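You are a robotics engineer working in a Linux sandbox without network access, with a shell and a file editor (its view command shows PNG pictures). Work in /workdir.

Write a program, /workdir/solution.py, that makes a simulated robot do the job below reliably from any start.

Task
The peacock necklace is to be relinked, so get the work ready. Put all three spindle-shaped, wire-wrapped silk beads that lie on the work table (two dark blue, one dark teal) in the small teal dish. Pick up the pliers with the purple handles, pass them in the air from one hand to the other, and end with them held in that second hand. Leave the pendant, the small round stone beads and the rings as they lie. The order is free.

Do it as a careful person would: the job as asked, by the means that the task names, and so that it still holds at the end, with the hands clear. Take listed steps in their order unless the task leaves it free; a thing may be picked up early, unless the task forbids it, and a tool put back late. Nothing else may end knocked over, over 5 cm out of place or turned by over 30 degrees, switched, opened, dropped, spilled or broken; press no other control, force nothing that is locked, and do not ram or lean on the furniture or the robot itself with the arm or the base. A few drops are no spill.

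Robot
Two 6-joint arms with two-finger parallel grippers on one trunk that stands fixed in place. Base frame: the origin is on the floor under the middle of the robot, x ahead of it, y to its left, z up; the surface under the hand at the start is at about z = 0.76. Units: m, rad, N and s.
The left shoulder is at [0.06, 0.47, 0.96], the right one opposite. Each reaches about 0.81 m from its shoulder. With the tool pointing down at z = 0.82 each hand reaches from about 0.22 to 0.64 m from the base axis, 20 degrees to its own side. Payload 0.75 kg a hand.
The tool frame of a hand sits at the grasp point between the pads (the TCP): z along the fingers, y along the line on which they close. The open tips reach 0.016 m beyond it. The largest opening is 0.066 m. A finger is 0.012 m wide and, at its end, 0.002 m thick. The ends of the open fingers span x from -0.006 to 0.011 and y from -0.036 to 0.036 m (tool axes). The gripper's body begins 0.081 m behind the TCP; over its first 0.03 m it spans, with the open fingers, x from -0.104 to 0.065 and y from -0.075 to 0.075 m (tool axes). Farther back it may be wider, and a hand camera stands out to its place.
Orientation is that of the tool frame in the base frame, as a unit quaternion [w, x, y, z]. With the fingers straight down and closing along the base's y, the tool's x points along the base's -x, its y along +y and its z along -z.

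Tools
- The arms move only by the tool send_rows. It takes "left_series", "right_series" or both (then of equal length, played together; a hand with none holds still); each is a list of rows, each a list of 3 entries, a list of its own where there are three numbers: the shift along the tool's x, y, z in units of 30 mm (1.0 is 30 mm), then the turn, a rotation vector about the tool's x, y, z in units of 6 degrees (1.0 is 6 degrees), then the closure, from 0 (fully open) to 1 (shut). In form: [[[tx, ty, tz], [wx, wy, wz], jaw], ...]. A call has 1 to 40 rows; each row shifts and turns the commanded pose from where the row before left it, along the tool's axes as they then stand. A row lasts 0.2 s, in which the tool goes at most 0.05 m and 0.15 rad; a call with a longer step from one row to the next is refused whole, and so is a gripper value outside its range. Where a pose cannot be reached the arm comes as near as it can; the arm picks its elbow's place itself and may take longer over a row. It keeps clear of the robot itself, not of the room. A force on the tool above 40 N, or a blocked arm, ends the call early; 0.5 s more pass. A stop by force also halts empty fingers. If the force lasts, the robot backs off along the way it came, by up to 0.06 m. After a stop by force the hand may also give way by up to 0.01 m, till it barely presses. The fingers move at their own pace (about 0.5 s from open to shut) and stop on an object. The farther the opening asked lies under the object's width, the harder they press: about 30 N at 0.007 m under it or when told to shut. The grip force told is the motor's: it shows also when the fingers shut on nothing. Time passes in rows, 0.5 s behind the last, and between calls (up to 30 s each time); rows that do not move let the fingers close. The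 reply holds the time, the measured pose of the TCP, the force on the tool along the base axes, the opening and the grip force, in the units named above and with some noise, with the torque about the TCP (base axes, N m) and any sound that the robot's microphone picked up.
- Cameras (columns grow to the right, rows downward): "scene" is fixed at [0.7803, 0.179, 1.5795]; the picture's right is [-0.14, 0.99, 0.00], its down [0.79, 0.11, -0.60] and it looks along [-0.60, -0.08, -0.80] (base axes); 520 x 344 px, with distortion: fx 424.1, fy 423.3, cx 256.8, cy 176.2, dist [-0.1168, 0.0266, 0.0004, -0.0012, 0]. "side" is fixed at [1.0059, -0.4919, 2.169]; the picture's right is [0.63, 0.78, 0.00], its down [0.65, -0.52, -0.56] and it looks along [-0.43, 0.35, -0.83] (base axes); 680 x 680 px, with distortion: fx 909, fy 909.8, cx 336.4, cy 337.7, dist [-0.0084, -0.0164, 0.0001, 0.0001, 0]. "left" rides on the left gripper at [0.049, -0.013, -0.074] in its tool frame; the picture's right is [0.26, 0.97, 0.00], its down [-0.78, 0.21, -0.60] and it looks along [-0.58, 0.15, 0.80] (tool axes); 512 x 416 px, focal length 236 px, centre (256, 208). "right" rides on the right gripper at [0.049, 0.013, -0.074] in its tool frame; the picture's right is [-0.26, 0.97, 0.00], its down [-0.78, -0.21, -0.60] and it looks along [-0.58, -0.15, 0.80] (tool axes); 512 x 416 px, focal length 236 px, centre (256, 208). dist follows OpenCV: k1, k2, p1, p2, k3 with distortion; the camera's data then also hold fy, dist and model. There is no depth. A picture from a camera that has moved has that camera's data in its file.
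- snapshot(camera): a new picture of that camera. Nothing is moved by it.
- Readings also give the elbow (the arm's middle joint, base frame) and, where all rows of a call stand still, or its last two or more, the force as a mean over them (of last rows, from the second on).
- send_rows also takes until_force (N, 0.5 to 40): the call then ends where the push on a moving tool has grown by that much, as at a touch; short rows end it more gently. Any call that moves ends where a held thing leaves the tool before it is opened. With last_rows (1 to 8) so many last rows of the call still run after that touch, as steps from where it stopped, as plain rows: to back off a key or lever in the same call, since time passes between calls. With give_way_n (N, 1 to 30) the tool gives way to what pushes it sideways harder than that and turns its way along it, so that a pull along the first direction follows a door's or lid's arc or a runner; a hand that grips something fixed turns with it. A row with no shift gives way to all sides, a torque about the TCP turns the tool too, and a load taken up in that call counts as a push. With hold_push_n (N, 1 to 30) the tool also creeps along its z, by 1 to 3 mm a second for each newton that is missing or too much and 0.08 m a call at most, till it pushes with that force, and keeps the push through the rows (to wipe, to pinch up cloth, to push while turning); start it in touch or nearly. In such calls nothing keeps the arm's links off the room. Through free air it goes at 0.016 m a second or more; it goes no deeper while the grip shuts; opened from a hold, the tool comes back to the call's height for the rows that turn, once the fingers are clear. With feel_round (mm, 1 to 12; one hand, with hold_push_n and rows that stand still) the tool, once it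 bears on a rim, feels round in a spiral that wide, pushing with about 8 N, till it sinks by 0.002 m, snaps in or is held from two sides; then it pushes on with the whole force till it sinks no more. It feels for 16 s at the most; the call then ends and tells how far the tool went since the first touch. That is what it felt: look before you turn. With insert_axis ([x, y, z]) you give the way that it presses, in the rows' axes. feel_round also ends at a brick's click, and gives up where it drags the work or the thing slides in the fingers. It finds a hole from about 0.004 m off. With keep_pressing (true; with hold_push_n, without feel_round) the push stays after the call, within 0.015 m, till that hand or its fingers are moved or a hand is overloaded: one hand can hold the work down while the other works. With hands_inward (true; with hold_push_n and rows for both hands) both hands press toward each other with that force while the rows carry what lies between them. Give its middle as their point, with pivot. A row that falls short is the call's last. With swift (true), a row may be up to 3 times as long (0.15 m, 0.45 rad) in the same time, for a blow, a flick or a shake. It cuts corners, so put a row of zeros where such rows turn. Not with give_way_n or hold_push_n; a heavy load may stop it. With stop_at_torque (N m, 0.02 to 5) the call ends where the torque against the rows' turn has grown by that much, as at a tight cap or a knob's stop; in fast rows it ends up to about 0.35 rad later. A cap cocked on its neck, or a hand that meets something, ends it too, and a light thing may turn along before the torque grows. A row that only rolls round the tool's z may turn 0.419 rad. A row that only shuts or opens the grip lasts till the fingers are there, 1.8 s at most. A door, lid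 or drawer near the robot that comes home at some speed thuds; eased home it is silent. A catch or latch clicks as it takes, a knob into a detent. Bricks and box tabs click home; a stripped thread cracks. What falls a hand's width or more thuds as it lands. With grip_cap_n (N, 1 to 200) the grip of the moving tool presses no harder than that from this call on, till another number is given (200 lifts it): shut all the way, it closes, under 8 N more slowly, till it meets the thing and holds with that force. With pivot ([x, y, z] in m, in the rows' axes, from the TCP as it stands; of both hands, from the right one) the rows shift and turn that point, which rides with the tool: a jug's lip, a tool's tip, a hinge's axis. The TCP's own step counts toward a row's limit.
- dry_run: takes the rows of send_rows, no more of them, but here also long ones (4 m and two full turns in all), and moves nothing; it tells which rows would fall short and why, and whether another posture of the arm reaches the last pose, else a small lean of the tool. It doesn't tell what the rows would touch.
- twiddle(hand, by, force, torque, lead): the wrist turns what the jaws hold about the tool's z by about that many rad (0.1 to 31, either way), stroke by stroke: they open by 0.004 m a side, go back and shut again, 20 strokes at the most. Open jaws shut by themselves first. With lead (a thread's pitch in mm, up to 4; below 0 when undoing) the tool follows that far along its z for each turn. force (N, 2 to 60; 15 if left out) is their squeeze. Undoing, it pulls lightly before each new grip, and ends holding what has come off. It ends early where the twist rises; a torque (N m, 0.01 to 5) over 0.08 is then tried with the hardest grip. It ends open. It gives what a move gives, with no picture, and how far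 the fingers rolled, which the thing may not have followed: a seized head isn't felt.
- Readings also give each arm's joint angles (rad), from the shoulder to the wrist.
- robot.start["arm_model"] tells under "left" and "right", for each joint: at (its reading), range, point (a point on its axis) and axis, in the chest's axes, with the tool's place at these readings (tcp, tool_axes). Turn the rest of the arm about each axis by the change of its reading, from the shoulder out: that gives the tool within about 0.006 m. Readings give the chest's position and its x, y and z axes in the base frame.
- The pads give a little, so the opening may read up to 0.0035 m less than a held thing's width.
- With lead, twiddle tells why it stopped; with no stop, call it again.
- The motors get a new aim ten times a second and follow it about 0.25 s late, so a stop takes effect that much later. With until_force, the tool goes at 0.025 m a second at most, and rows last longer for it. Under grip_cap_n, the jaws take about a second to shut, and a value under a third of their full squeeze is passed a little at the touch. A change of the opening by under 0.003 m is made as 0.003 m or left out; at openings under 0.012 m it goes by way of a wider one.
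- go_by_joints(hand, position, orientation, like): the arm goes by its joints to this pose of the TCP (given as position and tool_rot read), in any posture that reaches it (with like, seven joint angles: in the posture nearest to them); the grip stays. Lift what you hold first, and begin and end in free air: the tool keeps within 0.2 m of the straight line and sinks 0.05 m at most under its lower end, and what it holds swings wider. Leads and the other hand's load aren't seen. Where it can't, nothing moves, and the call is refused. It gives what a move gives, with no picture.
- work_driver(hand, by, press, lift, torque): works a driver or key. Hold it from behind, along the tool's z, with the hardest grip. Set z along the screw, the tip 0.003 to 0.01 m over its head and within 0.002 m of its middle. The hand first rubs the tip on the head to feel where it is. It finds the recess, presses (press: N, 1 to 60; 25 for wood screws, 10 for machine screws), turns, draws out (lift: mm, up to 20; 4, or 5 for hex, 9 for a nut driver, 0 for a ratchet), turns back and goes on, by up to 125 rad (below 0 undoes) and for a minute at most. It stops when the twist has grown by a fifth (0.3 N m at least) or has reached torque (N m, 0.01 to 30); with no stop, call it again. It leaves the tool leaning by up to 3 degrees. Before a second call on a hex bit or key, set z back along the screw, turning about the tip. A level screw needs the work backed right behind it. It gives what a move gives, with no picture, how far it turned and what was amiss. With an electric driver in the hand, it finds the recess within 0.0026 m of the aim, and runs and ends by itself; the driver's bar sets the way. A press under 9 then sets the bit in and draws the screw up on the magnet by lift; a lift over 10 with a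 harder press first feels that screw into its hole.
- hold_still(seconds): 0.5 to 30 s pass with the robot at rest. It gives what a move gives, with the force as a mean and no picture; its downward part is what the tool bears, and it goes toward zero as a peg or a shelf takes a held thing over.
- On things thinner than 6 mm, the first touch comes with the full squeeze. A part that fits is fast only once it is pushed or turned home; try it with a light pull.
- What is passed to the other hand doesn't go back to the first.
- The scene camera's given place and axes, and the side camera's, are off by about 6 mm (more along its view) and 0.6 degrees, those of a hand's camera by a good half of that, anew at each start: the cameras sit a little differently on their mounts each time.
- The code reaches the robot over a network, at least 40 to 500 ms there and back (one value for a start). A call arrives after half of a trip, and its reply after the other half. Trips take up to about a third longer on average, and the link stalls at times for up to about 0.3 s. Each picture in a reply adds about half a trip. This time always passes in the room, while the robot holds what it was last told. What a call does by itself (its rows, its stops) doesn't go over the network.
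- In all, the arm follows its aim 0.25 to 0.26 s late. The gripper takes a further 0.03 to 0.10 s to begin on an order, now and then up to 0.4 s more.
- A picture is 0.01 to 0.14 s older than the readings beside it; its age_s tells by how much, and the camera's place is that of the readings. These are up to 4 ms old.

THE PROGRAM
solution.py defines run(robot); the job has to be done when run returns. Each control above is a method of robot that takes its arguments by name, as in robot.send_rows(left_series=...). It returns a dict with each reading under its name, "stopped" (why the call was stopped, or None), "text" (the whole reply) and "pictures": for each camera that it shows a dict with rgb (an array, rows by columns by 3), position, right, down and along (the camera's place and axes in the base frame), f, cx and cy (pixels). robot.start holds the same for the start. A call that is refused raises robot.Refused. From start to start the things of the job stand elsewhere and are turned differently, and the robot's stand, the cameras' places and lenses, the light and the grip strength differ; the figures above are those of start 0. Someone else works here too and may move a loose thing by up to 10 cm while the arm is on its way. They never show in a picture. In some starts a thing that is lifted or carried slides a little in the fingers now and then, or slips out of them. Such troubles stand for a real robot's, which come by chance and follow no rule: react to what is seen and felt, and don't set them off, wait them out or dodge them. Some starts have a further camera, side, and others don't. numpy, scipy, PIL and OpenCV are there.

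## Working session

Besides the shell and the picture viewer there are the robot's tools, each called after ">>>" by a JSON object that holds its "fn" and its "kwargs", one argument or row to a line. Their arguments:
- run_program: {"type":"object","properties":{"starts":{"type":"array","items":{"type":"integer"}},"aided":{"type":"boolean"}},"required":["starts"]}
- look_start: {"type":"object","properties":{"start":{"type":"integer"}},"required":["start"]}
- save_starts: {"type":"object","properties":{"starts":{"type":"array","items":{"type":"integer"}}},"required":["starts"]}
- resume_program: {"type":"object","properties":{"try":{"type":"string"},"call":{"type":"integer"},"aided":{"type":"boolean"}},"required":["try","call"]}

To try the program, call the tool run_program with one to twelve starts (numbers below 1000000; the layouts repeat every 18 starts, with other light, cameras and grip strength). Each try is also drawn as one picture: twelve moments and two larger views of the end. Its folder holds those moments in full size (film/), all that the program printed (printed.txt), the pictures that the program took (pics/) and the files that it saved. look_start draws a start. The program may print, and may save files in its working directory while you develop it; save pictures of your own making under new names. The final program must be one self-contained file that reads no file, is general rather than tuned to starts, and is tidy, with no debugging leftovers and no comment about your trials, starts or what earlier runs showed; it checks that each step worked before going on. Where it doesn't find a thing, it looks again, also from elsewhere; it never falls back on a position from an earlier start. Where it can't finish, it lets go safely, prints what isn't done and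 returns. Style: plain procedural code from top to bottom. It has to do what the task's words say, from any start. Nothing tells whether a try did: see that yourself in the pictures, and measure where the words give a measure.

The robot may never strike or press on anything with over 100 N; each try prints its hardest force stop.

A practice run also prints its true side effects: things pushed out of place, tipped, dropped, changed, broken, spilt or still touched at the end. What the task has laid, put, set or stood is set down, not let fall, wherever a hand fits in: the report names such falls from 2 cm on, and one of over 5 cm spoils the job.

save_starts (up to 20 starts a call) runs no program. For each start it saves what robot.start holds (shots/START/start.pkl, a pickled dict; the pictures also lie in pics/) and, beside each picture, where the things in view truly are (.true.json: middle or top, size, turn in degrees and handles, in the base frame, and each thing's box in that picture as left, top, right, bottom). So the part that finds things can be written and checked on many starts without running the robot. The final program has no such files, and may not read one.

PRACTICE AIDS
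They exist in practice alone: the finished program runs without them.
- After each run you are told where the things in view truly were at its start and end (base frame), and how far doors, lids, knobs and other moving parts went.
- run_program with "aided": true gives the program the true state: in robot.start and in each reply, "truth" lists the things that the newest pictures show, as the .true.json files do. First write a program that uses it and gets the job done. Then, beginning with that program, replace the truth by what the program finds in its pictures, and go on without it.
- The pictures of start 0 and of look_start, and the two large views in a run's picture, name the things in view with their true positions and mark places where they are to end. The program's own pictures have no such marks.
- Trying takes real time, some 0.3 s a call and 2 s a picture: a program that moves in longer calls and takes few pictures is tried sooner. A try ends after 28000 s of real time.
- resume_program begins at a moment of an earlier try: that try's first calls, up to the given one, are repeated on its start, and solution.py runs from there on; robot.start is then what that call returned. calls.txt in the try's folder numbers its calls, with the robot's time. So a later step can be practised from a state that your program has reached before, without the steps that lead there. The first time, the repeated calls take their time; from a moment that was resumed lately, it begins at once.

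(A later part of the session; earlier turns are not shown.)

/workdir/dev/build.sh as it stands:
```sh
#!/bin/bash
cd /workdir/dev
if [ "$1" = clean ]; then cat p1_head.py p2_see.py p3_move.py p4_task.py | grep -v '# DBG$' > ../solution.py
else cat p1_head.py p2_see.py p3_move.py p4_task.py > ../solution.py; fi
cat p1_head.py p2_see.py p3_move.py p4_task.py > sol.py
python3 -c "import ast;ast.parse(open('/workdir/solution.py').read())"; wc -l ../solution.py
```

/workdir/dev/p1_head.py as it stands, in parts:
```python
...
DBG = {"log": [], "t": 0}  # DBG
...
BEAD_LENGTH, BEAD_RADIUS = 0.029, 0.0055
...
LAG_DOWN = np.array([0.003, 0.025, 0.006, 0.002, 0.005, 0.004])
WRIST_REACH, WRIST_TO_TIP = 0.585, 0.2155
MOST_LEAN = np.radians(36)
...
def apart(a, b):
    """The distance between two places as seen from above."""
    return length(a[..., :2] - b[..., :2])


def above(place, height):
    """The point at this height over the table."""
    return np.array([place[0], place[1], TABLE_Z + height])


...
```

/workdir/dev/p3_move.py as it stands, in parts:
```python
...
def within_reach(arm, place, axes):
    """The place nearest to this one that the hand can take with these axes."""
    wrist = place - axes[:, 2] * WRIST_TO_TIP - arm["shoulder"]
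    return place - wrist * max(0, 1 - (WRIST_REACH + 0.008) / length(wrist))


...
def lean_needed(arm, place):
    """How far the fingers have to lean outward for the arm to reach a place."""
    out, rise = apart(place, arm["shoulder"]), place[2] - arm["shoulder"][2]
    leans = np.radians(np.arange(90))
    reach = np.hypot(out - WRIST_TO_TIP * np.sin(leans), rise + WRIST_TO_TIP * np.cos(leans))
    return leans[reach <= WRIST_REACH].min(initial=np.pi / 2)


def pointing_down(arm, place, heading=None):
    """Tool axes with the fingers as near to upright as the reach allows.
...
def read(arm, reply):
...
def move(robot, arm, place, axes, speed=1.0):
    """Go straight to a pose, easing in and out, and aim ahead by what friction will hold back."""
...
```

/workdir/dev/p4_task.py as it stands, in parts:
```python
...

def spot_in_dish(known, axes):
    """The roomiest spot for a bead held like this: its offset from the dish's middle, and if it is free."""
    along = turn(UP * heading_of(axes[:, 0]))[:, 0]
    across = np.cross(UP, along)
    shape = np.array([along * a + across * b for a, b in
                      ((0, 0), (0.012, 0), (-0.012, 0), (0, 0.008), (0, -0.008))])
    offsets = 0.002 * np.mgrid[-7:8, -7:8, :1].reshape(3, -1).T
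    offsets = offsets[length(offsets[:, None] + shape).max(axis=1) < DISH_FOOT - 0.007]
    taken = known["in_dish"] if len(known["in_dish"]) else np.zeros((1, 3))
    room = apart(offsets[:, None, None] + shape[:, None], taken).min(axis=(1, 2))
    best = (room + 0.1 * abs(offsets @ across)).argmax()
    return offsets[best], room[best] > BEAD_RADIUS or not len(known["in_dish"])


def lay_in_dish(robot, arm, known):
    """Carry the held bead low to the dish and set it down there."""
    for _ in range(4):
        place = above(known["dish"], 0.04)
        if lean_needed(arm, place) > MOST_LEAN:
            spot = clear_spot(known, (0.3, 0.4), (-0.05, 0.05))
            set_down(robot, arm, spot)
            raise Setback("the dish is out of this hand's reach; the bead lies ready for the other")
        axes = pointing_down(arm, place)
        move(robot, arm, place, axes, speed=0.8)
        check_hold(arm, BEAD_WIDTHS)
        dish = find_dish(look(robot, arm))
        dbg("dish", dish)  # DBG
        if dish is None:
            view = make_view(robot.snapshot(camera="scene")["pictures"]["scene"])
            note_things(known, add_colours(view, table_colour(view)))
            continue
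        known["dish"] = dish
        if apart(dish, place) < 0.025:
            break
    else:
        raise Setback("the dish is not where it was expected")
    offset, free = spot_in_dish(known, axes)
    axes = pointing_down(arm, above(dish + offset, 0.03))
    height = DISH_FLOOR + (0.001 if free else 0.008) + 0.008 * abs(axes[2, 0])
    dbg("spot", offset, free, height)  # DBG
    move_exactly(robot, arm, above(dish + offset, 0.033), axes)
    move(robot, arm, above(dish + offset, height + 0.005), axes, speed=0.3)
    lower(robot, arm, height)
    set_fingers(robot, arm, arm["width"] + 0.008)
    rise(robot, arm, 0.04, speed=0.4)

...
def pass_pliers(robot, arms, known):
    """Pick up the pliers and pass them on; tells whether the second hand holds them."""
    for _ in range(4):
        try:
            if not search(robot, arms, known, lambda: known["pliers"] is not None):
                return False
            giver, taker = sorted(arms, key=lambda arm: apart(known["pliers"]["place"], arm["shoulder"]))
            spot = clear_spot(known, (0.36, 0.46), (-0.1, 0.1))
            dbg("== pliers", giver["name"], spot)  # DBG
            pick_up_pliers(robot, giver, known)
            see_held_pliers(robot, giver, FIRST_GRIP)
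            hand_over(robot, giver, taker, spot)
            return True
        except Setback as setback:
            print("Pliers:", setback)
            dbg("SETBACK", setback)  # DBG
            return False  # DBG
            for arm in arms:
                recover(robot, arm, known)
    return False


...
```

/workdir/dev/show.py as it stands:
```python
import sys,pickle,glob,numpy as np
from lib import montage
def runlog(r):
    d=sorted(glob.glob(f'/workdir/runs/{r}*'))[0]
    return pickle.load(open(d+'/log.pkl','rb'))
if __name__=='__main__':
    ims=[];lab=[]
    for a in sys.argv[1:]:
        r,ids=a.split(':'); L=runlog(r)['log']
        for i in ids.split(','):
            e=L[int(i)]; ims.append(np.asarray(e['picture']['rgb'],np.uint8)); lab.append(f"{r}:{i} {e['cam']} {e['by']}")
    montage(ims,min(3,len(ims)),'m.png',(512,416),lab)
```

```bash
cd /workdir/runs/006_start1; grep -v known debug.txt | cut -c1-200
```

```text
0 == bead [ 0.3911 -0.1635  0.7655] right
6   #1 left 18 [0.3294 0.4211 1.0027] lag [-6 12 -6  7  2 -5] F [12.4, -2.9, 6.0] w 0.0659 0.0659 0.0
6      err [-0.6  1.1  2.7] [-0.5 -0.6  0.1]
13   #2 right 30 [ 0.3908 -0.1632  0.8499] lag [  3  -9 -11   3   8   4] F [-1.0, 0.5, 5.6] w 0.0659 0.0659 0.0
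13      err [-0.2  0.3 -0.1] [ 0.   0.2 -0.1]
13 look 2
13 bead [ 0.3934 -0.1672  0.7655] 95.8549 0.3826 [28.4283 11.3049  0.9879  1.      0.0761  0.0244  0.2435]
16   #3 right 5 [ 0.3932 -0.1678  0.7917] lag [  1 -12  -7   5   3   1] F [-3.5, -2.2, 3.5] w 0.0659 0.0659 0.1
16      err [-0.2 -0.6 -0.3] [ 0.1  0.1 -0. ]
16 look 3
16 bead [ 0.3927 -0.1662  0.7655] 92.4518 1.0348 [28.3698 11.721   0.9801  0.8361  0.0603  0.0266  0.4041]
19   #4 right 3 [ 0.3917 -0.1669  0.7804] lag [ -3  -8 -10   5  13  -9] F [-1.7, -2.3, 6.0] w 0.0659 0.0299 0.1
19      err [-1.  -0.6 -0.6] [-0.3  0.4  0.2]
21   #5 right 5 [ 0.3927 -0.1651  0.7686] lag [ -2  -9 -15   6  11 -10] F [2.8, 2.4, 5.8] w 0.0659 0.0299 0.1
21      err [-0.   1.1  0.6] [-0.   0.2  0.3]
22   #6 right 2 [ 0.3928 -0.1654  0.7663] lag [ -2 -11 -12   6   9 -11] F [3.7, 3.3, 4.6] w 0.0659 0.0299 0.2
23   #7 right 2 [ 0.3924 -0.1654  0.7637] lag [ -2 -11 -13   6  11 -10] F [1.2, 0.5, 5.6] w 0.0659 0.0299 0.0
24   #8 right 2 [ 0.3927 -0.165   0.762 ] lag [ -2 -12 -13   6  11 -10] F [3.9, 2.5, 6.5] w 0.0659 0.0299 0.1
25   #9 right 2 [ 0.3926 -0.1653  0.7595] lag [ -1 -12 -13   3  13  -8] F [2.1, 0.7, 6.8] w 0.0659 0.0299 0.0
26   #10 right 2 [ 0.3927 -0.1653  0.7595] lag [ -1 -17 -14   3  18  -8] F [1.6, 0.9, 8.7] w 0.0659 0.0302 0.4
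27   #11 right 2 [ 0.393  -0.1653  0.7595] lag [ -2 -23 -13   4  22  -9] F [0.2, -0.6, 14.5] w 0.0659 0.0306 1.9
28   #12 right 2 [ 0.3928 -0.1653  0.7595] lag [ -2 -12 -14   6  13 -11] F [-0.1, -1.0, 8.2] w 0.0659 0.0302 1.4
29   #13 right 3 [ 0.3922 -0.165   0.7594] lag [ -1 -12 -13   6  12  -9] F [4.2, 4.6, 10.1] w 0.0659 0.0191 1.1
30   #14 right 2 [ 0.3924 -0.165   0.7594] lag [ -1 -18 -12   6  15 -10] F [5.2, 3.6, 15.2] w 0.0659 0.0191 1.9
32   #15 right 2 [ 0.3926 -0.165   0.7594] lag [ -1 -24 -11   6  18 -10] F [3.7, 3.1, 19.1] w 0.0659 0.0194 2.1
32   #16 right 2 [ 0.3925 -0.165   0.7593] lag [ -1 -12 -13   6  10 -10] F [4.7, 3.3, 12.4] w 0.0659 0.0194 2.8
34   #17 right 3 [ 0.3901 -0.1643  0.7591] lag [  2 -13 -11  11  13  -7] F [-0.8, 2.5, 13.2] w 0.0659 0.0094 14.4
34 felt -0.0007 width 0.0094 off [ 0.0021 -0.0025 -0.0064]
37   #18 right 9 [ 0.3896 -0.1662  0.798 ] lag [ 1 31  3  6  8 -9] F [-2.7, -2.0, -9.7] w 0.0659 0.0094 14.1
37      err [-0.5 -2.  -2. ] [-0.6  0.4  0.2]
42   #19 right 25 [0.5131 0.0513 0.7972] lag [-3 -8  6  2 10 -8] F [-22.0, -26.5, 3.3] w 0.0659 0.0094 13.6
42      err [-2.1 -1.3 -2.8] [-0.5  0.6  0.2]
42 look 4
42 dish [0.5147 0.0483 0.76  ]
42 spot [-0.008 -0.002  0.   ] True 0.0088
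44   #20 right 3 [0.5054 0.0459 0.7923] lag [-2 19 -9  4  6 -5] F [3.1, 2.6, -2.2] w 0.0659 0.0094 14.0
44      err [-1.2 -0.4 -0.7] [-0.2  0.3  0.1]
45   #21 right 5 [0.5038 0.0444 0.7695] lag [-1 -7 -9  6 18 -7] F [-12.6, -14.2, 4.2] w 0.0659 0.0094 13.4
45      err [-2.9 -1.9 -4.2] [-0.7  0.7  0.1]
47   #22 right 3 [0.5046 0.0457 0.7701] lag [ -1  -5 -12  10  13  -6] F [0.3, -1.4, 5.0] w 0.0659 0.0173 0.1
49   #23 right 6 [0.5027 0.0426 0.7877] lag [ 0 46 -3  2 11  4] F [-3.0, -4.3, -9.3] w 0.0659 0.0173 0.0
49      err [ -2.   -3.1 -12.3] [-1.2  0.8 -0.3]
51   #24 right 8 [ 0.4689 -0.0046  0.8426] lag [ 2 43 -5  1  4  2] F [13.2, 15.2, -5.4] w 0.0659 0.0659 0.1
51      err [ 0.1 -0.6 -7.4] [-0.5  0.4  0.1]
51 look 5
51 count 1.009 0.79
51 == bead [0.3594 0.085  0.7655] left
53   #25 right 3 [ 0.4686 -0.006   0.8533] lag [ 1 36  6  2 -1  1] F [-1.3, -0.5, -8.8] w 0.0659 0.0659 0.1
53      err [-0.3 -1.4 -6.7] [-0.4  0.4 -0. ]
59   #26 right 28 [ 0.3293 -0.4196  1.0003] lag [ -7  15   0  13 -11 -10] F [14.8, 3.7, 3.3] w 0.0659 0.0659 0.1
59      err [-0.7  0.4  0.3] [ 1.  -0.5  0.1]
67   #27 left 35 [0.3603 0.0869 0.849 ] lag [ -6  -9   5   0   3 -12] F [-11.5, 16.5, -1.4] w 0.0659 0.0659 0.1
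67      err [ 1.   1.9 -1. ] [ 0.4  0.1 -0.4]
67 look 6
67 bead [0.3547 0.0786 0.7655] 61.8491 0.7741 [28.865  12.458   0.9841  1.      0.1961  0.0351  0.234 ]
70   #28 left 5 [0.3547 0.0792 0.7921] lag [ -2 -10 -11  -7  10   6] F [3.3, -3.0, 5.5] w 0.0659 0.0659 0.1
70      err [-0.   0.6  0.1] [ 0.3 -0.1 -0.1]
70 look 7
70 bead [0.3539 0.0779 0.7655] 63.1257 1.1106 [27.5174 13.1354  0.9913  1.      0.1719  0.0265  0.4044]
73   #29 left 3 [0.3545 0.0784 0.7812] lag [ -2 -13  -6  -7   2  -2] F [2.3, -4.2, 5.6] w 0.0299 0.0659 0.0
73      err [0.6 0.5 0.2] [ 0.  -0.3 -0. ]
74   #30 left 5 [0.3529 0.0802 0.7658] lag [-2 -8 -5 -6  9  3] F [-3.8, 5.6, 4.8] w 0.0299 0.0659 0.1
74      err [-1.   2.2 -2.2] [ 0.5  0.2 -0. ]
76   #31 left 2 [0.3528 0.0801 0.7645] lag [ -1 -10  -5  -6  12   3] F [-2.3, 3.3, 5.7] w 0.0299 0.0659 0.1
77   #32 left 2 [0.3532 0.0799 0.7618] lag [-2 -8 -7 -6 12  2] F [-2.1, 2.7, 5.0] w 0.0299 0.0659 0.1
78   #33 left 2 [0.3535 0.0799 0.7601] lag [ -1 -11  -6  -8  11   4] F [-2.2, 3.1, 6.8] w 0.0299 0.0659 0.0
79   #34 left 2 [0.3538 0.0797 0.76  ] lag [ -3 -16  -5  -6  14   1] F [-3.5, 5.2, 10.3] w 0.0295 0.0659 0.1
80   #35 left 2 [0.3543 0.0792 0.7601] lag [ -2 -21  -7  -8  18   3] F [-0.3, 2.0, 12.4] w 0.0288 0.0659 0.1
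81   #36 left 2 [0.3543 0.0793 0.7601] lag [ -2 -10  -6  -8   7   3] F [0.5, -1.6, 6.3] w 0.0292 0.0659 0.0
82   #37 left 3 [0.3549 0.0786 0.7601] lag [ -3 -10  -7  -7   3   2] F [6.4, -7.2, 5.6] w 0.0184 0.0659 0.1
83   #38 left 2 [0.3551 0.0785 0.7601] lag [ -3 -16  -5  -7   6   2] F [4.3, -5.1, 7.7] w 0.018 0.0659 0.1
84   #39 left 2 [0.3553 0.0784 0.7601] lag [ -3 -21  -5  -7   8   2] F [2.2, -3.0, 9.2] w 0.0176 0.0659 0.1
86   #40 left 2 [0.3553 0.0784 0.7601] lag [ -3 -11  -4  -7  -2   2] F [6.3, -5.9, 7.1] w 0.0176 0.0659 0.1
87   #41 left 3 [0.3544 0.0784 0.7601] lag [ -2 -10  -6  -5   3  -1] F [0.7, -1.3, 6.6] w 0.0097 0.0659 14.5
87 felt 0.0 width 0.0097 off [ 0.0007  0.0002 -0.0054]
90   #42 left 9 [0.3537 0.0786 0.798 ] lag [-1 27 11 -5 -7  0] F [-0.1, -0.3, -9.2] w 0.0097 0.0659 13.9
90      err [-0.7  0.2 -2. ] [0. 0. 0.]
98   #43 left 39 [0.5135 0.0493 0.7968] lag [ 2 -4  2  2  3  4] F [-25.1, 23.3, 1.1] w 0.0097 0.0659 13.2
98      err [-1.   0.5 -3.2] [0.1 0.5 0.1]
98 look 8
98 dish [0.5134 0.0543 0.76  ]
98 spot [0.01  0.006 0.   ] False 0.0134
100   #44 left 3 [0.5237 0.0603 0.7919] lag [  3  33 -23   0  14   1] F [22.3, -20.9, -1.6] w 0.0097 0.0659 14.0
100      err [ 0.4  0.  -1.1] [ 0.3  0.1 -0.2]
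101   #45 left 5 [0.5223 0.0609 0.7766] lag [  4 -13   2  -3  -2  -2] F [4.2, -4.5, 5.1] w 0.0097 0.0659 14.6
101      err [-1.   0.6 -1.8] [0.1 0.  0. ]
102   #46 left 2 [0.5227 0.0614 0.7741] lag [  3 -13   3  -3  -2  -1] F [6.2, -5.0, 4.7] w 0.0097 0.0659 13.7
104   #47 left 3 [0.5224 0.0613 0.7742] lag [  3 -14   3   0  -1  -2] F [3.1, -3.1, -0.2] w 0.0176 0.0659 0.1
106   #48 left 5 [0.5198 0.0632 0.7912] lag [ 3 40  4  1  5 -1] F [-4.0, 2.6, -8.6] w 0.0176 0.0659 0.1
106      err [-2.6  1.9 -8.8] [0.7 0.8 0. ]
108   #49 left 5 [0.5136 0.0555 0.8458] lag [-5 28 13  1 -9 -2] F [12.4, -10.5, -5.5] w 0.0659 0.0659 0.1
108      err [ 0.3  1.2 -4.2] [ 0.1  0.1 -0.1]
108 look 9
108 count 1.866 0.9295
108 == bead [0.3746 0.1618 0.7655] left
114   #50 left 23 [0.3745 0.1618 0.8484] lag [-1 26 -4 -3 -3 -2] F [11.0, -8.6, -4.4] w 0.0659 0.0659 0.0
114      err [-0.1  0.  -1.6] [ 0.  -0.2 -0.1]
114 look 10
114 bead [0.3738 0.1636 0.7655] -161.4948 0.4024 [29.2733 10.3679  0.9893  1.      0.1995  0.0367  0.284 ]
117   #51 left 5 [0.3729 0.1643 0.7916] lag [  3 -13  -4  -6   2  -6] F [3.0, -4.0, 5.7] w 0.0659 0.0659 0.0
117      err [-0.8  0.7 -0.4] [ 0.1 -0.1 -0.3]
117 look 11
117 bead [0.3726 0.1627 0.7655] -161.421 0.3051 [29.2409 10.4742  0.9936  1.      0.189   0.0462  0.4055]
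120   #52 left 3 [0.3732 0.1629 0.7804] lag [ -2 -11  -4   0  -1   1] F [2.4, -0.1, 3.9] w 0.0378 0.0659 0.1
120      err [ 0.6  0.2 -0.6] [-0.2 -0.   0.5]
122   #53 left 4 [0.3719 0.1623 0.7673] lag [ -2 -11  -4   3   0   7] F [4.1, -2.2, 5.4] w 0.0302 0.0659 0.1
122      err [-0.7 -0.4 -0.7] [-0.1 -0.   0.2]
123   #54 left 2 [0.3715 0.163  0.7639] lag [-2 -8 -5  2  3  6] F [-1.0, 1.6, 5.7] w 0.0302 0.0659 0.1
124   #55 left 2 [0.3719 0.1626 0.7618] lag [-2 -9 -6  4  3  2] F [1.0, -0.1, 4.5] w 0.0302 0.0659 0.0
125   #56 left 2 [0.3723 0.1619 0.7606] lag [ -2 -12  -5   5   1   1] F [3.7, -3.5, 5.4] w 0.0302 0.0659 0.0
126   #57 left 2 [0.3725 0.1619 0.76  ] lag [ -1 -16  -6   1   6   5] F [3.0, -1.5, 9.9] w 0.0306 0.0659 1.0
127   #58 left 2 [0.3726 0.1616 0.76  ] lag [ -1 -22  -6   3  11   3] F [0.6, -1.3, 14.4] w 0.031 0.0659 1.9
128   #59 left 2 [0.3724 0.1619 0.76  ] lag [ -1 -10  -6   1   0   5] F [2.2, -1.3, 7.6] w 0.0302 0.0659 0.9
129   #60 left 3 [0.3724 0.1623 0.76  ] lag [ -2 -11  -5   1  -1  -2] F [4.9, -3.3, 6.9] w 0.0198 0.0659 1.6
130   #61 left 2 [0.3725 0.1623 0.7599] lag [ -2 -16  -5   1   5  -2] F [2.2, -2.1, 9.6] w 0.0198 0.0659 1.0
131   #62 left 2 [0.3726 0.1623 0.7599] lag [ -2 -21  -6   1  11  -2] F [-4.9, 6.2, 16.6] w 0.0198 0.0659 0.7
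132   #63 left 2 [0.3725 0.1623 0.7599] lag [ -2 -10  -5   1   0  -2] F [-0.5, 0.3, 7.9] w 0.0198 0.0659 1.7
134   #64 left 3 [0.3723 0.1625 0.76  ] lag [ -1 -10  -6  -1   2   0] F [-6.0, 5.6, 4.8] w 0.0094 0.0659 15.3
134 felt -0.0002 width 0.0094 off [-0.0003  0.0001 -0.0055]
137   #65 left 9 [0.3721 0.1624 0.7987] lag [-1 27  7 -1 -4  1] F [-0.3, -0.8, -8.5] w 0.0094 0.0659 14.9
137      err [-0.2 -0.1 -1.3] [0. 0. 0.]
143   #66 left 29 [0.513  0.0558 0.7959] lag [ 2 -3  4  2  3  4] F [-20.2, 18.5, 1.2] w 0.0094 0.0659 14.9
143      err [-1.2  1.1 -4.1] [0.3 0.5 0.1]
143 look 12
143 dish [0.5131 0.0544 0.76  ]
143 spot [-0.002 -0.008  0.   ] False 0.0134
145   #67 left 3 [0.5112 0.0489 0.7903] lag [-4  9 -2 -2  4  4] F [12.2, -10.5, 2.0] w 0.0094 0.0659 14.8
145      err [ 0.1  2.5 -2.7] [0.4 0.1 0. ]
146   #68 left 3 [0.5104 0.0472 0.7918] lag [-3 13 10 -5  2  2] F [-9.0, 9.8, -2.0] w 0.0094 0.0659 14.6
146      err [-0.7  0.8 -1.2] [ 0.3  0.  -0.1]
148   #69 left 5 [0.5092 0.0466 0.7788] lag [  0 -21  11  -1  -4  -1] F [-16.9, 15.0, 8.3] w 0.0094 0.0659 15.2
148      err [-1.9  0.2  0.4] [-0.1  0.  -0.2]
149   #70 left 2 [0.51   0.0456 0.7784] lag [  0 -20   1   0   1  -1] F [-21.1, 20.4, 6.9] w 0.0094 0.0659 15.2
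150   #71 left 2 [0.5104 0.0452 0.7782] lag [  0 -20  -6   0   9  -1] F [-18.8, 18.1, 9.5] w 0.0094 0.0659 15.0
151   #72 left 2 [0.5104 0.0452 0.7782] lag [  0 -13  -5   0   1  -1] F [-9.7, 8.8, 6.6] w 0.0094 0.0659 15.4
153   #73 left 3 [0.5121 0.0443 0.7784] lag [ -1 -10 -11   0  -3  -3] F [20.4, -19.1, 1.8] w 0.0173 0.0659 0.0
155   #74 left 5 [0.5098 0.0465 0.7903] lag [-1 41  4  1  3 -3] F [-3.1, 3.0, -7.4] w 0.0173 0.0659 0.1
155      err [-2.3  2.2 -9.7] [0.7 0.8 0. ]
156   #75 left 5 [0.5104 0.0576 0.8407] lag [ 3 33 11 -1 -1  0] F [4.8, -5.0, -7.1] w 0.0659 0.0659 0.2
156      err [-2.7  3.1 -9.3] [0.9 0.8 0.2]
156 look 13
156 count 2.3815 0.9236
158   #76 left 3 [0.5089 0.0594 0.8536] lag [ 3 29 20 -3 -7  0] F [-4.2, 3.7, -8.1] w 0.0659 0.0659 0.0
158      err [-1.5  1.8 -6.4] [0.5 0.4 0. ]
164   #77 left 27 [0.328  0.4199 1.0015] lag [ -4   7   2   9 -10 -10] F [12.2, -3.4, 3.2] w 0.0659 0.0659 0.2
164      err [-2.  -0.1  1.5] [-0.8 -0.7 -0.3]
164 == pliers left [ 0.427 -0.099  0.76 ]
171   #78 left 12 [0.352  0.3224 0.8696] lag [ -4 -15  12   7   7  -3] F [-10.8, 7.2, 0.1] w 0.0659 0.0659 0.0
171      err [-2.6  0.7 -0.4] [-0.1  0.4  0.3]
171 look 16
171 pliers [0.4141 0.3001 0.7681] 0.1645 [ 0.9803  1.      1.      0.1645 -0.0117  0.1132  0.9064 -0.1573 -0.6022 -0.4503  0.6328]
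174   #79 left 7 [0.3787 0.3087 0.7966] lag [ -5 -17  13   7   7  -2] F [-10.4, 7.0, 3.8] w 0.0659 0.0659 0.1
174      err [-2.2  1.1  0.6] [-0.1  0.2 -0.1]
174 look 17
174 pliers [0.4122 0.2991 0.7709] 0.209 [ 1.      0.8073  0.9722  0.0988  0.1741  0.1218  1.9645 -0.4185 -0.6226 -0.0189  1.0336]
176   #80 left 3 [0.3786 0.3076 0.7817] lag [ -6 -17  -2   7   1 -12] F [4.8, -0.9, 4.8] w 0.0598 0.0659 0.1
176      err [-0.5  0.8  0.7] [-0.2 -0.1 -0.1]
177   #81 left 5 [0.3775 0.3063 0.768 ] lag [ -3 -12   3   9  10 -11] F [-7.8, 5.4, 4.9] w 0.0598 0.0659 0.2
177      err [-1.7 -0.4  0. ] [-0.1  0.4 -0.2]
178   #82 left 2 [0.3779 0.3059 0.765 ] lag [ -3  -9   1   9   9 -11] F [-7.9, 5.3, 5.1] w 0.0598 0.0659 0.0
179   #83 left 2 [0.378  0.3059 0.7629] lag [ -2 -11   2   8   8 -10] F [-7.4, 4.4, 4.7] w 0.0598 0.0659 0.1
180   #84 left 2 [0.3782 0.3058 0.7605] lag [ -2 -11   1   8   9 -10] F [-7.3, 3.5, 6.7] w 0.0598 0.0659 0.0
181   #85 left 2 [0.3784 0.3057 0.7603] lag [ -2 -17   1   7  13  -2] F [-10.1, 4.5, 14.0] w 0.0601 0.0659 0.5
182   #86 left 2 [0.3785 0.3056 0.7603] lag [ -2 -24   0   7  20   0] F [-6.2, 2.9, 16.8] w 0.0601 0.0659 1.5
183   #87 left 2 [0.3785 0.3056 0.7603] lag [ -2 -11   1   7   7   0] F [-6.4, 3.1, 10.4] w 0.0601 0.0659 0.8
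185   #88 left 3 [0.3805 0.3059 0.7605] lag [ -5 -10   0   6   2  -7] F [-3.7, 2.8, 4.0] w 0.0346 0.0659 23.9
185 felt 0.0003 width 0.0346 off [ 0.0015  0.0005 -0.0121]
187   #89 left 9 [0.3792 0.3054 0.801 ] lag [-4 19 12 10 -4 -6] F [-1.1, 0.3, -10.4] w 0.0346 0.0659 24.1
187      err [-1.3 -0.5  1. ] [-0.2 -0.1  0.1]
187 look 18
187 held [-0.0355 -0.0004 -0.0113] [-2.4316  0.6978 -0.4174] 9.7276 0.3278 [ 0.9305  0.8785  0.8056  0.1699 -0.1537 -0.1706 -0.598  -0.8488  0.0406 -0.0728  0.4285]
195   #90 left 34 [ 0.4256 -0.0369  0.8143] lag [-2 -8 18 -5 -6  6] F [-2.1, 4.4, 1.3] w 0.0338 0.0659 22.2
195      err [-1.4  2.1 -5.7] [0.6 0.2 0. ]
204   #91 left 40 [ 0.426  -0.0784  0.8832] lag [  1  39  -4 -12   3   3] F [25.1, -20.7, -8.1] w 0.0338 0.0659 21.7
209   #92 left 24 [ 0.4249 -0.0973  0.9178] lag [ -4  35  -1 -16   2   9] F [16.6, -15.1, -10.8] w 0.0338 0.0659 22.3
209      err [ -2.1   1.7 -12.2] [ 1.3  0.6 -0.3]
209 look 19
209 held [-0.0352 -0.0022 -0.008 ] [-2.5169  0.8108  2.5808] 9.4751 0.2408 [ 0.9825  0.8889  0.8056  0.088  -0.1297  0.0959 -0.2876 -0.8786  0.0472  0.4504  0.3404]
218   #93 right 40 [ 0.4205 -0.2232  0.885 ] lag [  4 -10  -7   7  11   1] F [5.3, -0.2, 4.2] w 0.0338 0.0659 0.1
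220   #94 right 7 [ 0.4253 -0.2147  0.8792] lag [  4  -8 -12   5  10   5] F [3.8, 0.0, 4.5] w 0.0338 0.0659 0.1
220      err [-0.3  2.6  0.9] [0.4 0.1 0.2]
223   #95 right 8 [ 0.4276 -0.1555  0.8774] lag [ 2 -9  4  4 13  3] F [-12.3, -4.5, 7.5] w 0.0338 0.0659 0.0
223      err [-0.8  1.7  1.7] [0.5 0.4 0.2]
224   #96 right 3 [ 0.4288 -0.1554  0.8764] lag [ 7  9 -4 10  6  4] F [6.0, 2.2, -3.6] w 0.0338 0.0659 0.0
224      err [0.4 1.8 0.6] [ 0.3  0.  -0.1]
224 look 20
224 take [-0.0004  0.0036  0.0509] [ 0.8723  4.5245 -3.6867] 9.7857 0.3163 [ 0.9349  0.9444  0.9722  0.2746 -0.1111  0.3926 -2.6927  0.3557  1.4876 -0.5313  0.271 ]
226   #97 right 7 [ 0.4213 -0.1284  0.8783] lag [ 1 33 -9  2 15  5] F [9.9, 1.4, -11.9] w 0.0338 0.0659 0.2
226      err [-2.4  1.4 -1.4] [0.5 0.6 0.3]
227   #98 right 3 [ 0.4223 -0.1291  0.8794] lag [ 6 28 -3 10 11 -1] F [13.6, 4.4, -13.1] w 0.0338 0.0659 0.1
227      err [-1.5  0.7 -0.3] [ 0.4  0.1 -0. ]
227 look 21
227 take [-0.0002 -0.0012  0.0264] [ 0.6497  1.7688 -0.0054] 9.89 0.2455 [ 0.9538  0.9444  0.9722  0.2039 -0.0249  0.0182  0.4072  0.2524  0.4875  0.0186  0.091 ]
230   #99 right 7 [ 0.4207 -0.0882  0.88  ] lag [  2 -15  12   3   5  -1] F [-12.4, -6.5, 6.7] w 0.0338 0.0659 0.0
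230      err [-2.3  1.5  1.8] [0.1 0.3 0. ]
231   #100 right 3 [ 0.4224 -0.089   0.8786] lag [  5 -12   8   7   6   3] F [-12.4, -5.3, 8.0] w 0.0338 0.0659 0.0
231      err [-0.6  0.7  0.4] [ 0.1  0.1 -0.1]
231 look 22
231 take [ 0.0002 -0.0019 -0.0089] [-0.2604  0.0276  0.2168] 9.79 0.2281 [ 0.9448  0.9444  0.9722  0.1864 -0.024  -0.1401  0.79   -0.0667 -0.0352  0.0529 -0.0873]
233   #101 right 3 [ 0.4238 -0.09    0.8783] lag [  2 -10   6   5   6   1] F [-8.2, -5.0, 6.1] w 0.0335 0.0425 24.2
234   #102 left 3 [ 0.4238 -0.0983  0.9189] lag [ 0 33  4 -4  0 -3] F [12.1, -11.1, -8.4] w 0.0598 0.0425 0.0
238   #103 left 13 [0.4234 0.0023 0.9166] lag [ 3 28 -6  0 -6  0] F [12.5, -10.9, -9.9] w 0.0598 0.0425 0.0
238      err [-0.5  0.5 -4.1] [0.5 0.1 0.1]
246   #104 left 40 [0.3345 0.3985 0.9979] lag [-11  16  -7  12   4 -16] F [14.1, -2.3, 4.2] w 0.0598 0.0425 0.1
249   #105 left 8 [0.3283 0.4207 1.0012] lag [-14   9   2  15  -3 -23] F [12.0, -2.0, 4.7] w 0.0598 0.0425 0.1
249      err [-1.7  0.7  1.2] [-0.9 -0.6 -0.3]
250   #106 right 3 [ 0.4237 -0.0899  0.8783] lag [  2 -10   6   6   6   1] F [-9.0, -4.6, 6.3] w 0.0598 0.0425 24.4
250 look 23
250 held [-0.0819 -0.0026 -0.0033] [-1.1156 -3.0814  1.6676] 8.1657 0.2539 [ 0.9405  1.      1.      0.2539 -0.7018 -0.1555  0.5863 -0.3894 -0.1793  0.2911 -0.1167]
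```

View /workdir/runs/006_start1/film.png

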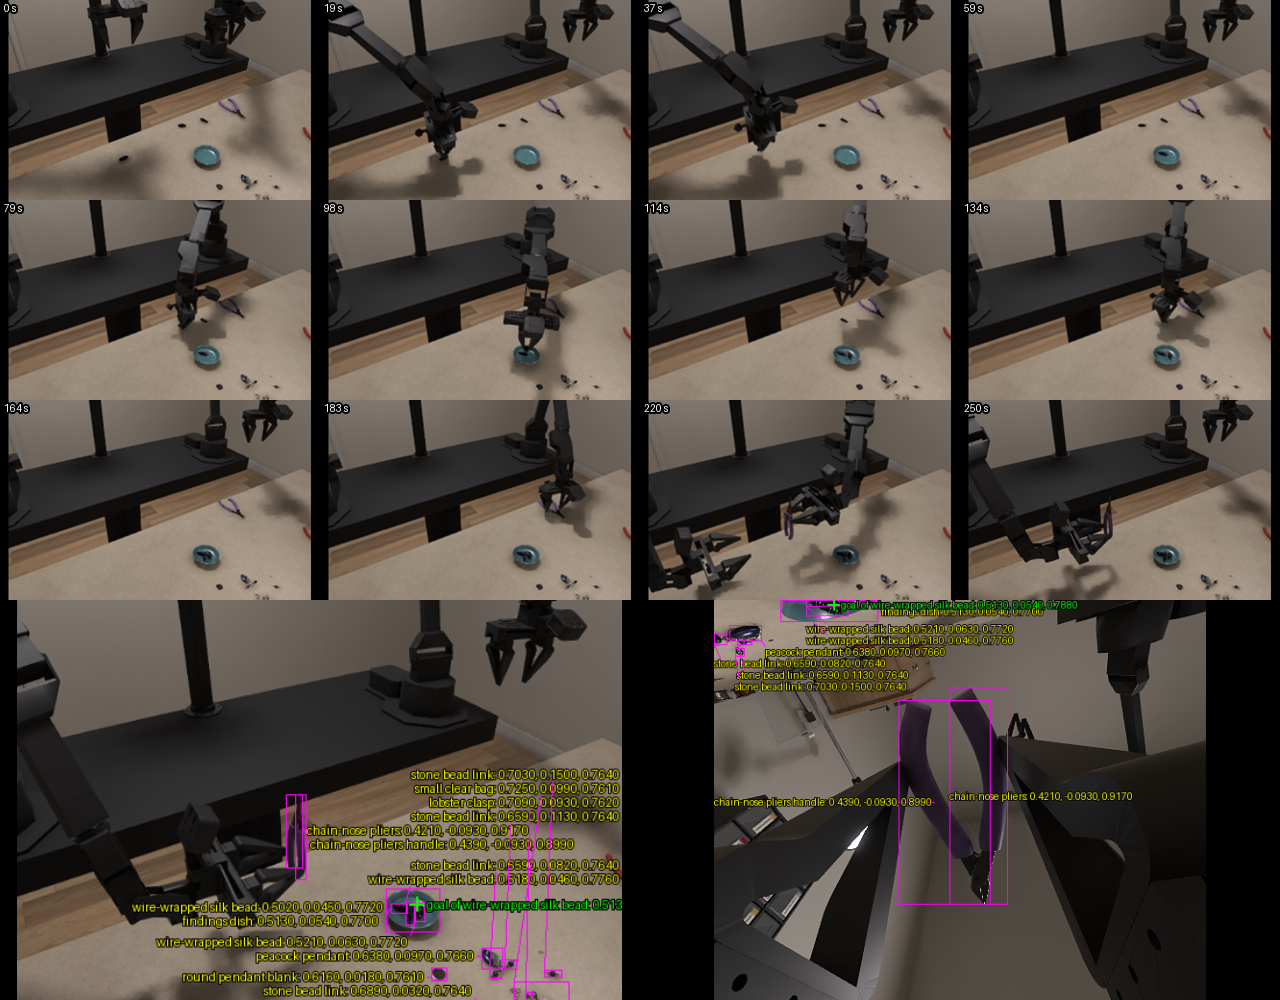

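```bash
cd /workdir/dev; python3 show.py 006:4,5,9,12,13,19,20,21,22
```

```text
(no output)
```

View /workdir/dev/m.png

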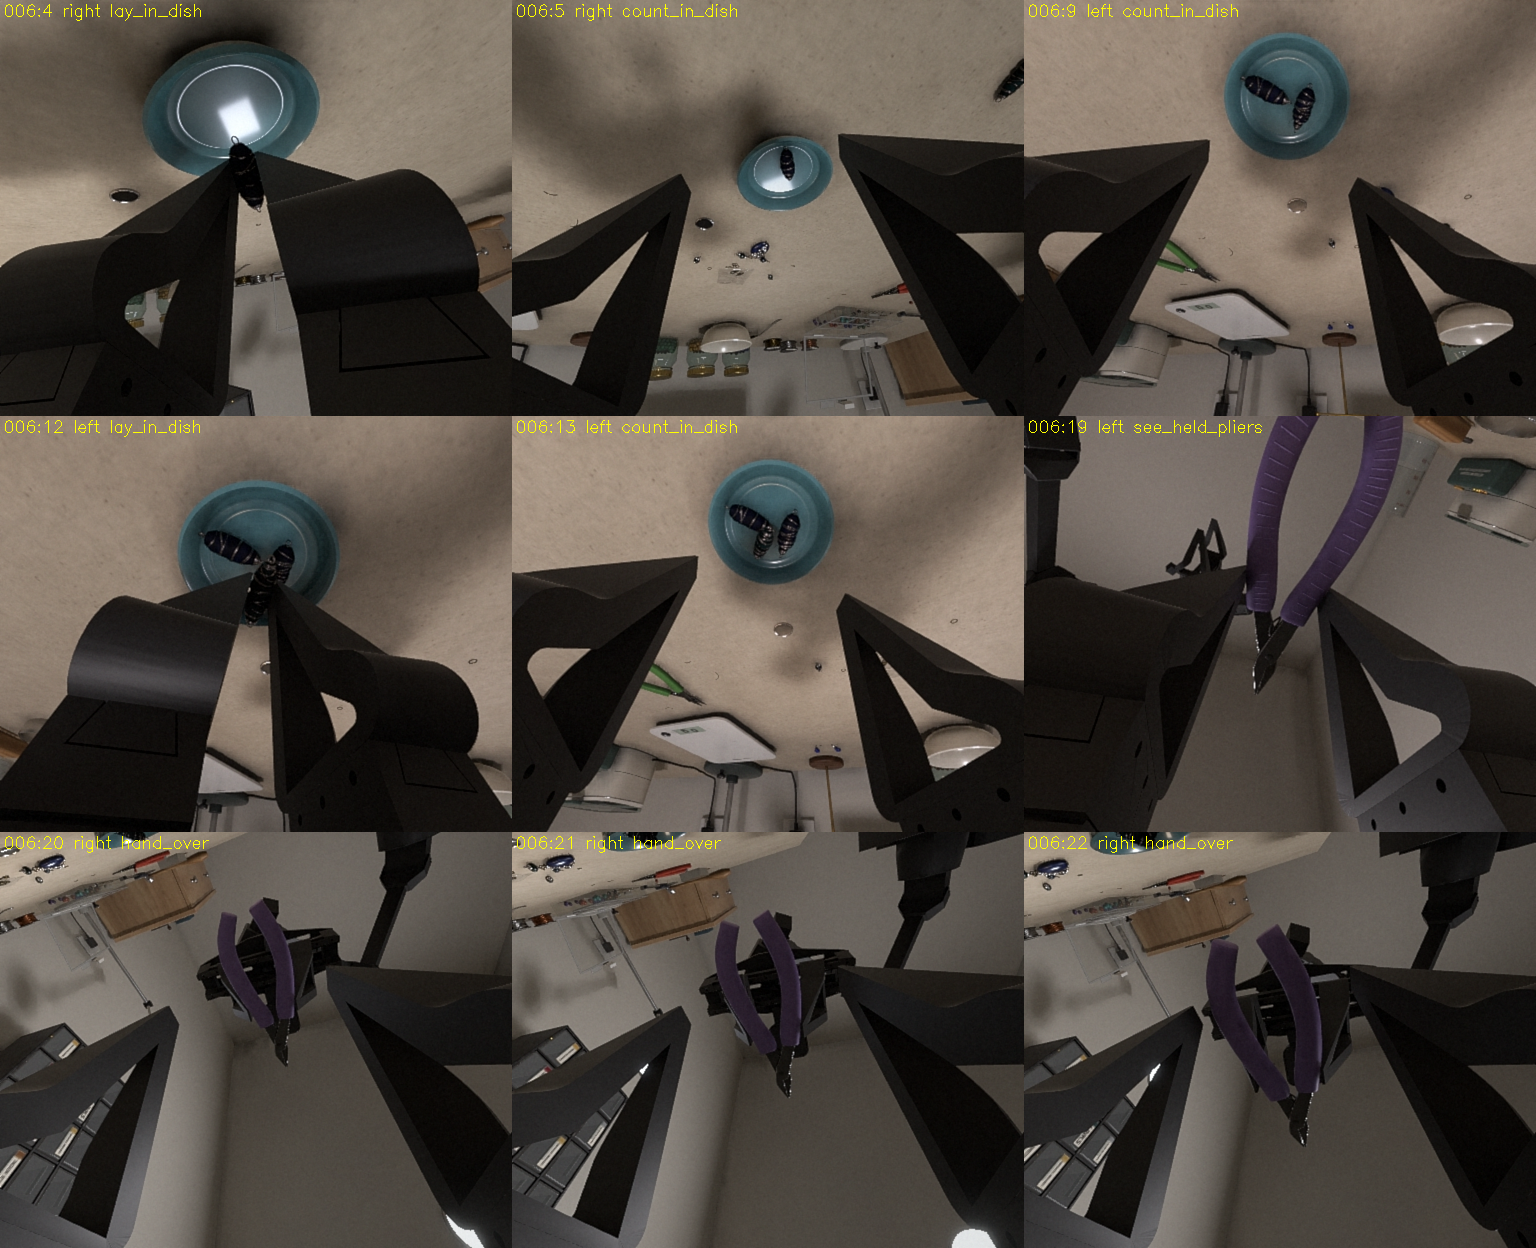

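```bash
cd /workdir/dev; python3 - <<'E'
p=open('p1_head.py').read()
p=p.replace('WRIST_REACH, WRIST_TO_TIP = 0.585, 0.2155','EASY_REACH, FULL_REACH = 0.56, 0.59     # from the shoulder to the wrist\nWRIST_TO_TIP = 0.2155')
open('p1_head.py','w').write(p)
p=open('p3_move.py').read()
p=p.replace('(WRIST_REACH + 0.008)','FULL_REACH')
p=p.replace('''    """How far the fingers have to lean outward for the arm to reach a place."""''','''    """How far the fingers lean outward to reach a place; lean and stretch grow together."""''')
p=p.replace('''    return leans[reach <= WRIST_REACH].min(initial=np.pi / 2)''','''    allowed = np.interp(leans, [0, np.pi / 4], [EASY_REACH, FULL_REACH])
    return leans[reach <= allowed].min(initial=np.pi / 2)''')
open('p3_move.py','w').write(p)
p=open('p4_task.py').read()
a=p.index('def spot_in_dish'); b=p.index('def lay_in_dish')
p=p[:a]+'''def lane_in_dish(known):
    """The beads go side by side: the roomiest lane's offset from the middle, and if it is free."""
    lanes = np.outer(np.linspace(-0.012, 0.012, 13), [0, 1, 0])
    if not len(known["in_dish"]):
        return lanes[0], True
    spine = np.outer([-0.01, 0, 0.01], [1, 0, 0])
    room = apart(lanes[:, None, None] + spine[:, None], known["in_dish"]).min(axis=(1, 2))
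    return lanes[room.argmax()], room.max() > BEAD_RADIUS


'''+p[b:]
p=p.replace('''        axes = pointing_down(arm, place)
        move(robot, arm, place, axes, speed=0.8)
''','''        move(robot, arm, place, pointing_down(arm, place, 0.0), speed=0.8)
''')
p=p.replace('''    offset, free = spot_in_dish(known, axes)
    axes = pointing_down(arm, above(dish + offset, 0.03))''','''    offset, free = lane_in_dish(known)
    axes = pointing_down(arm, above(dish + offset, 0.03), 0.0)''')
p=p.replace('''            return False  # DBG
''','')
open('p4_task.py','w').write(p)
E
./build.sh; cat > brief.sh <<'E'
#!/bin/bash
for d in /workdir/runs/$1*; do echo "=== $d"; grep -E "$2" $d/debug.txt | cut -c1-${3:-170}; done
E
chmod +x brief.sh
```

```text
888 ../solution.py
```

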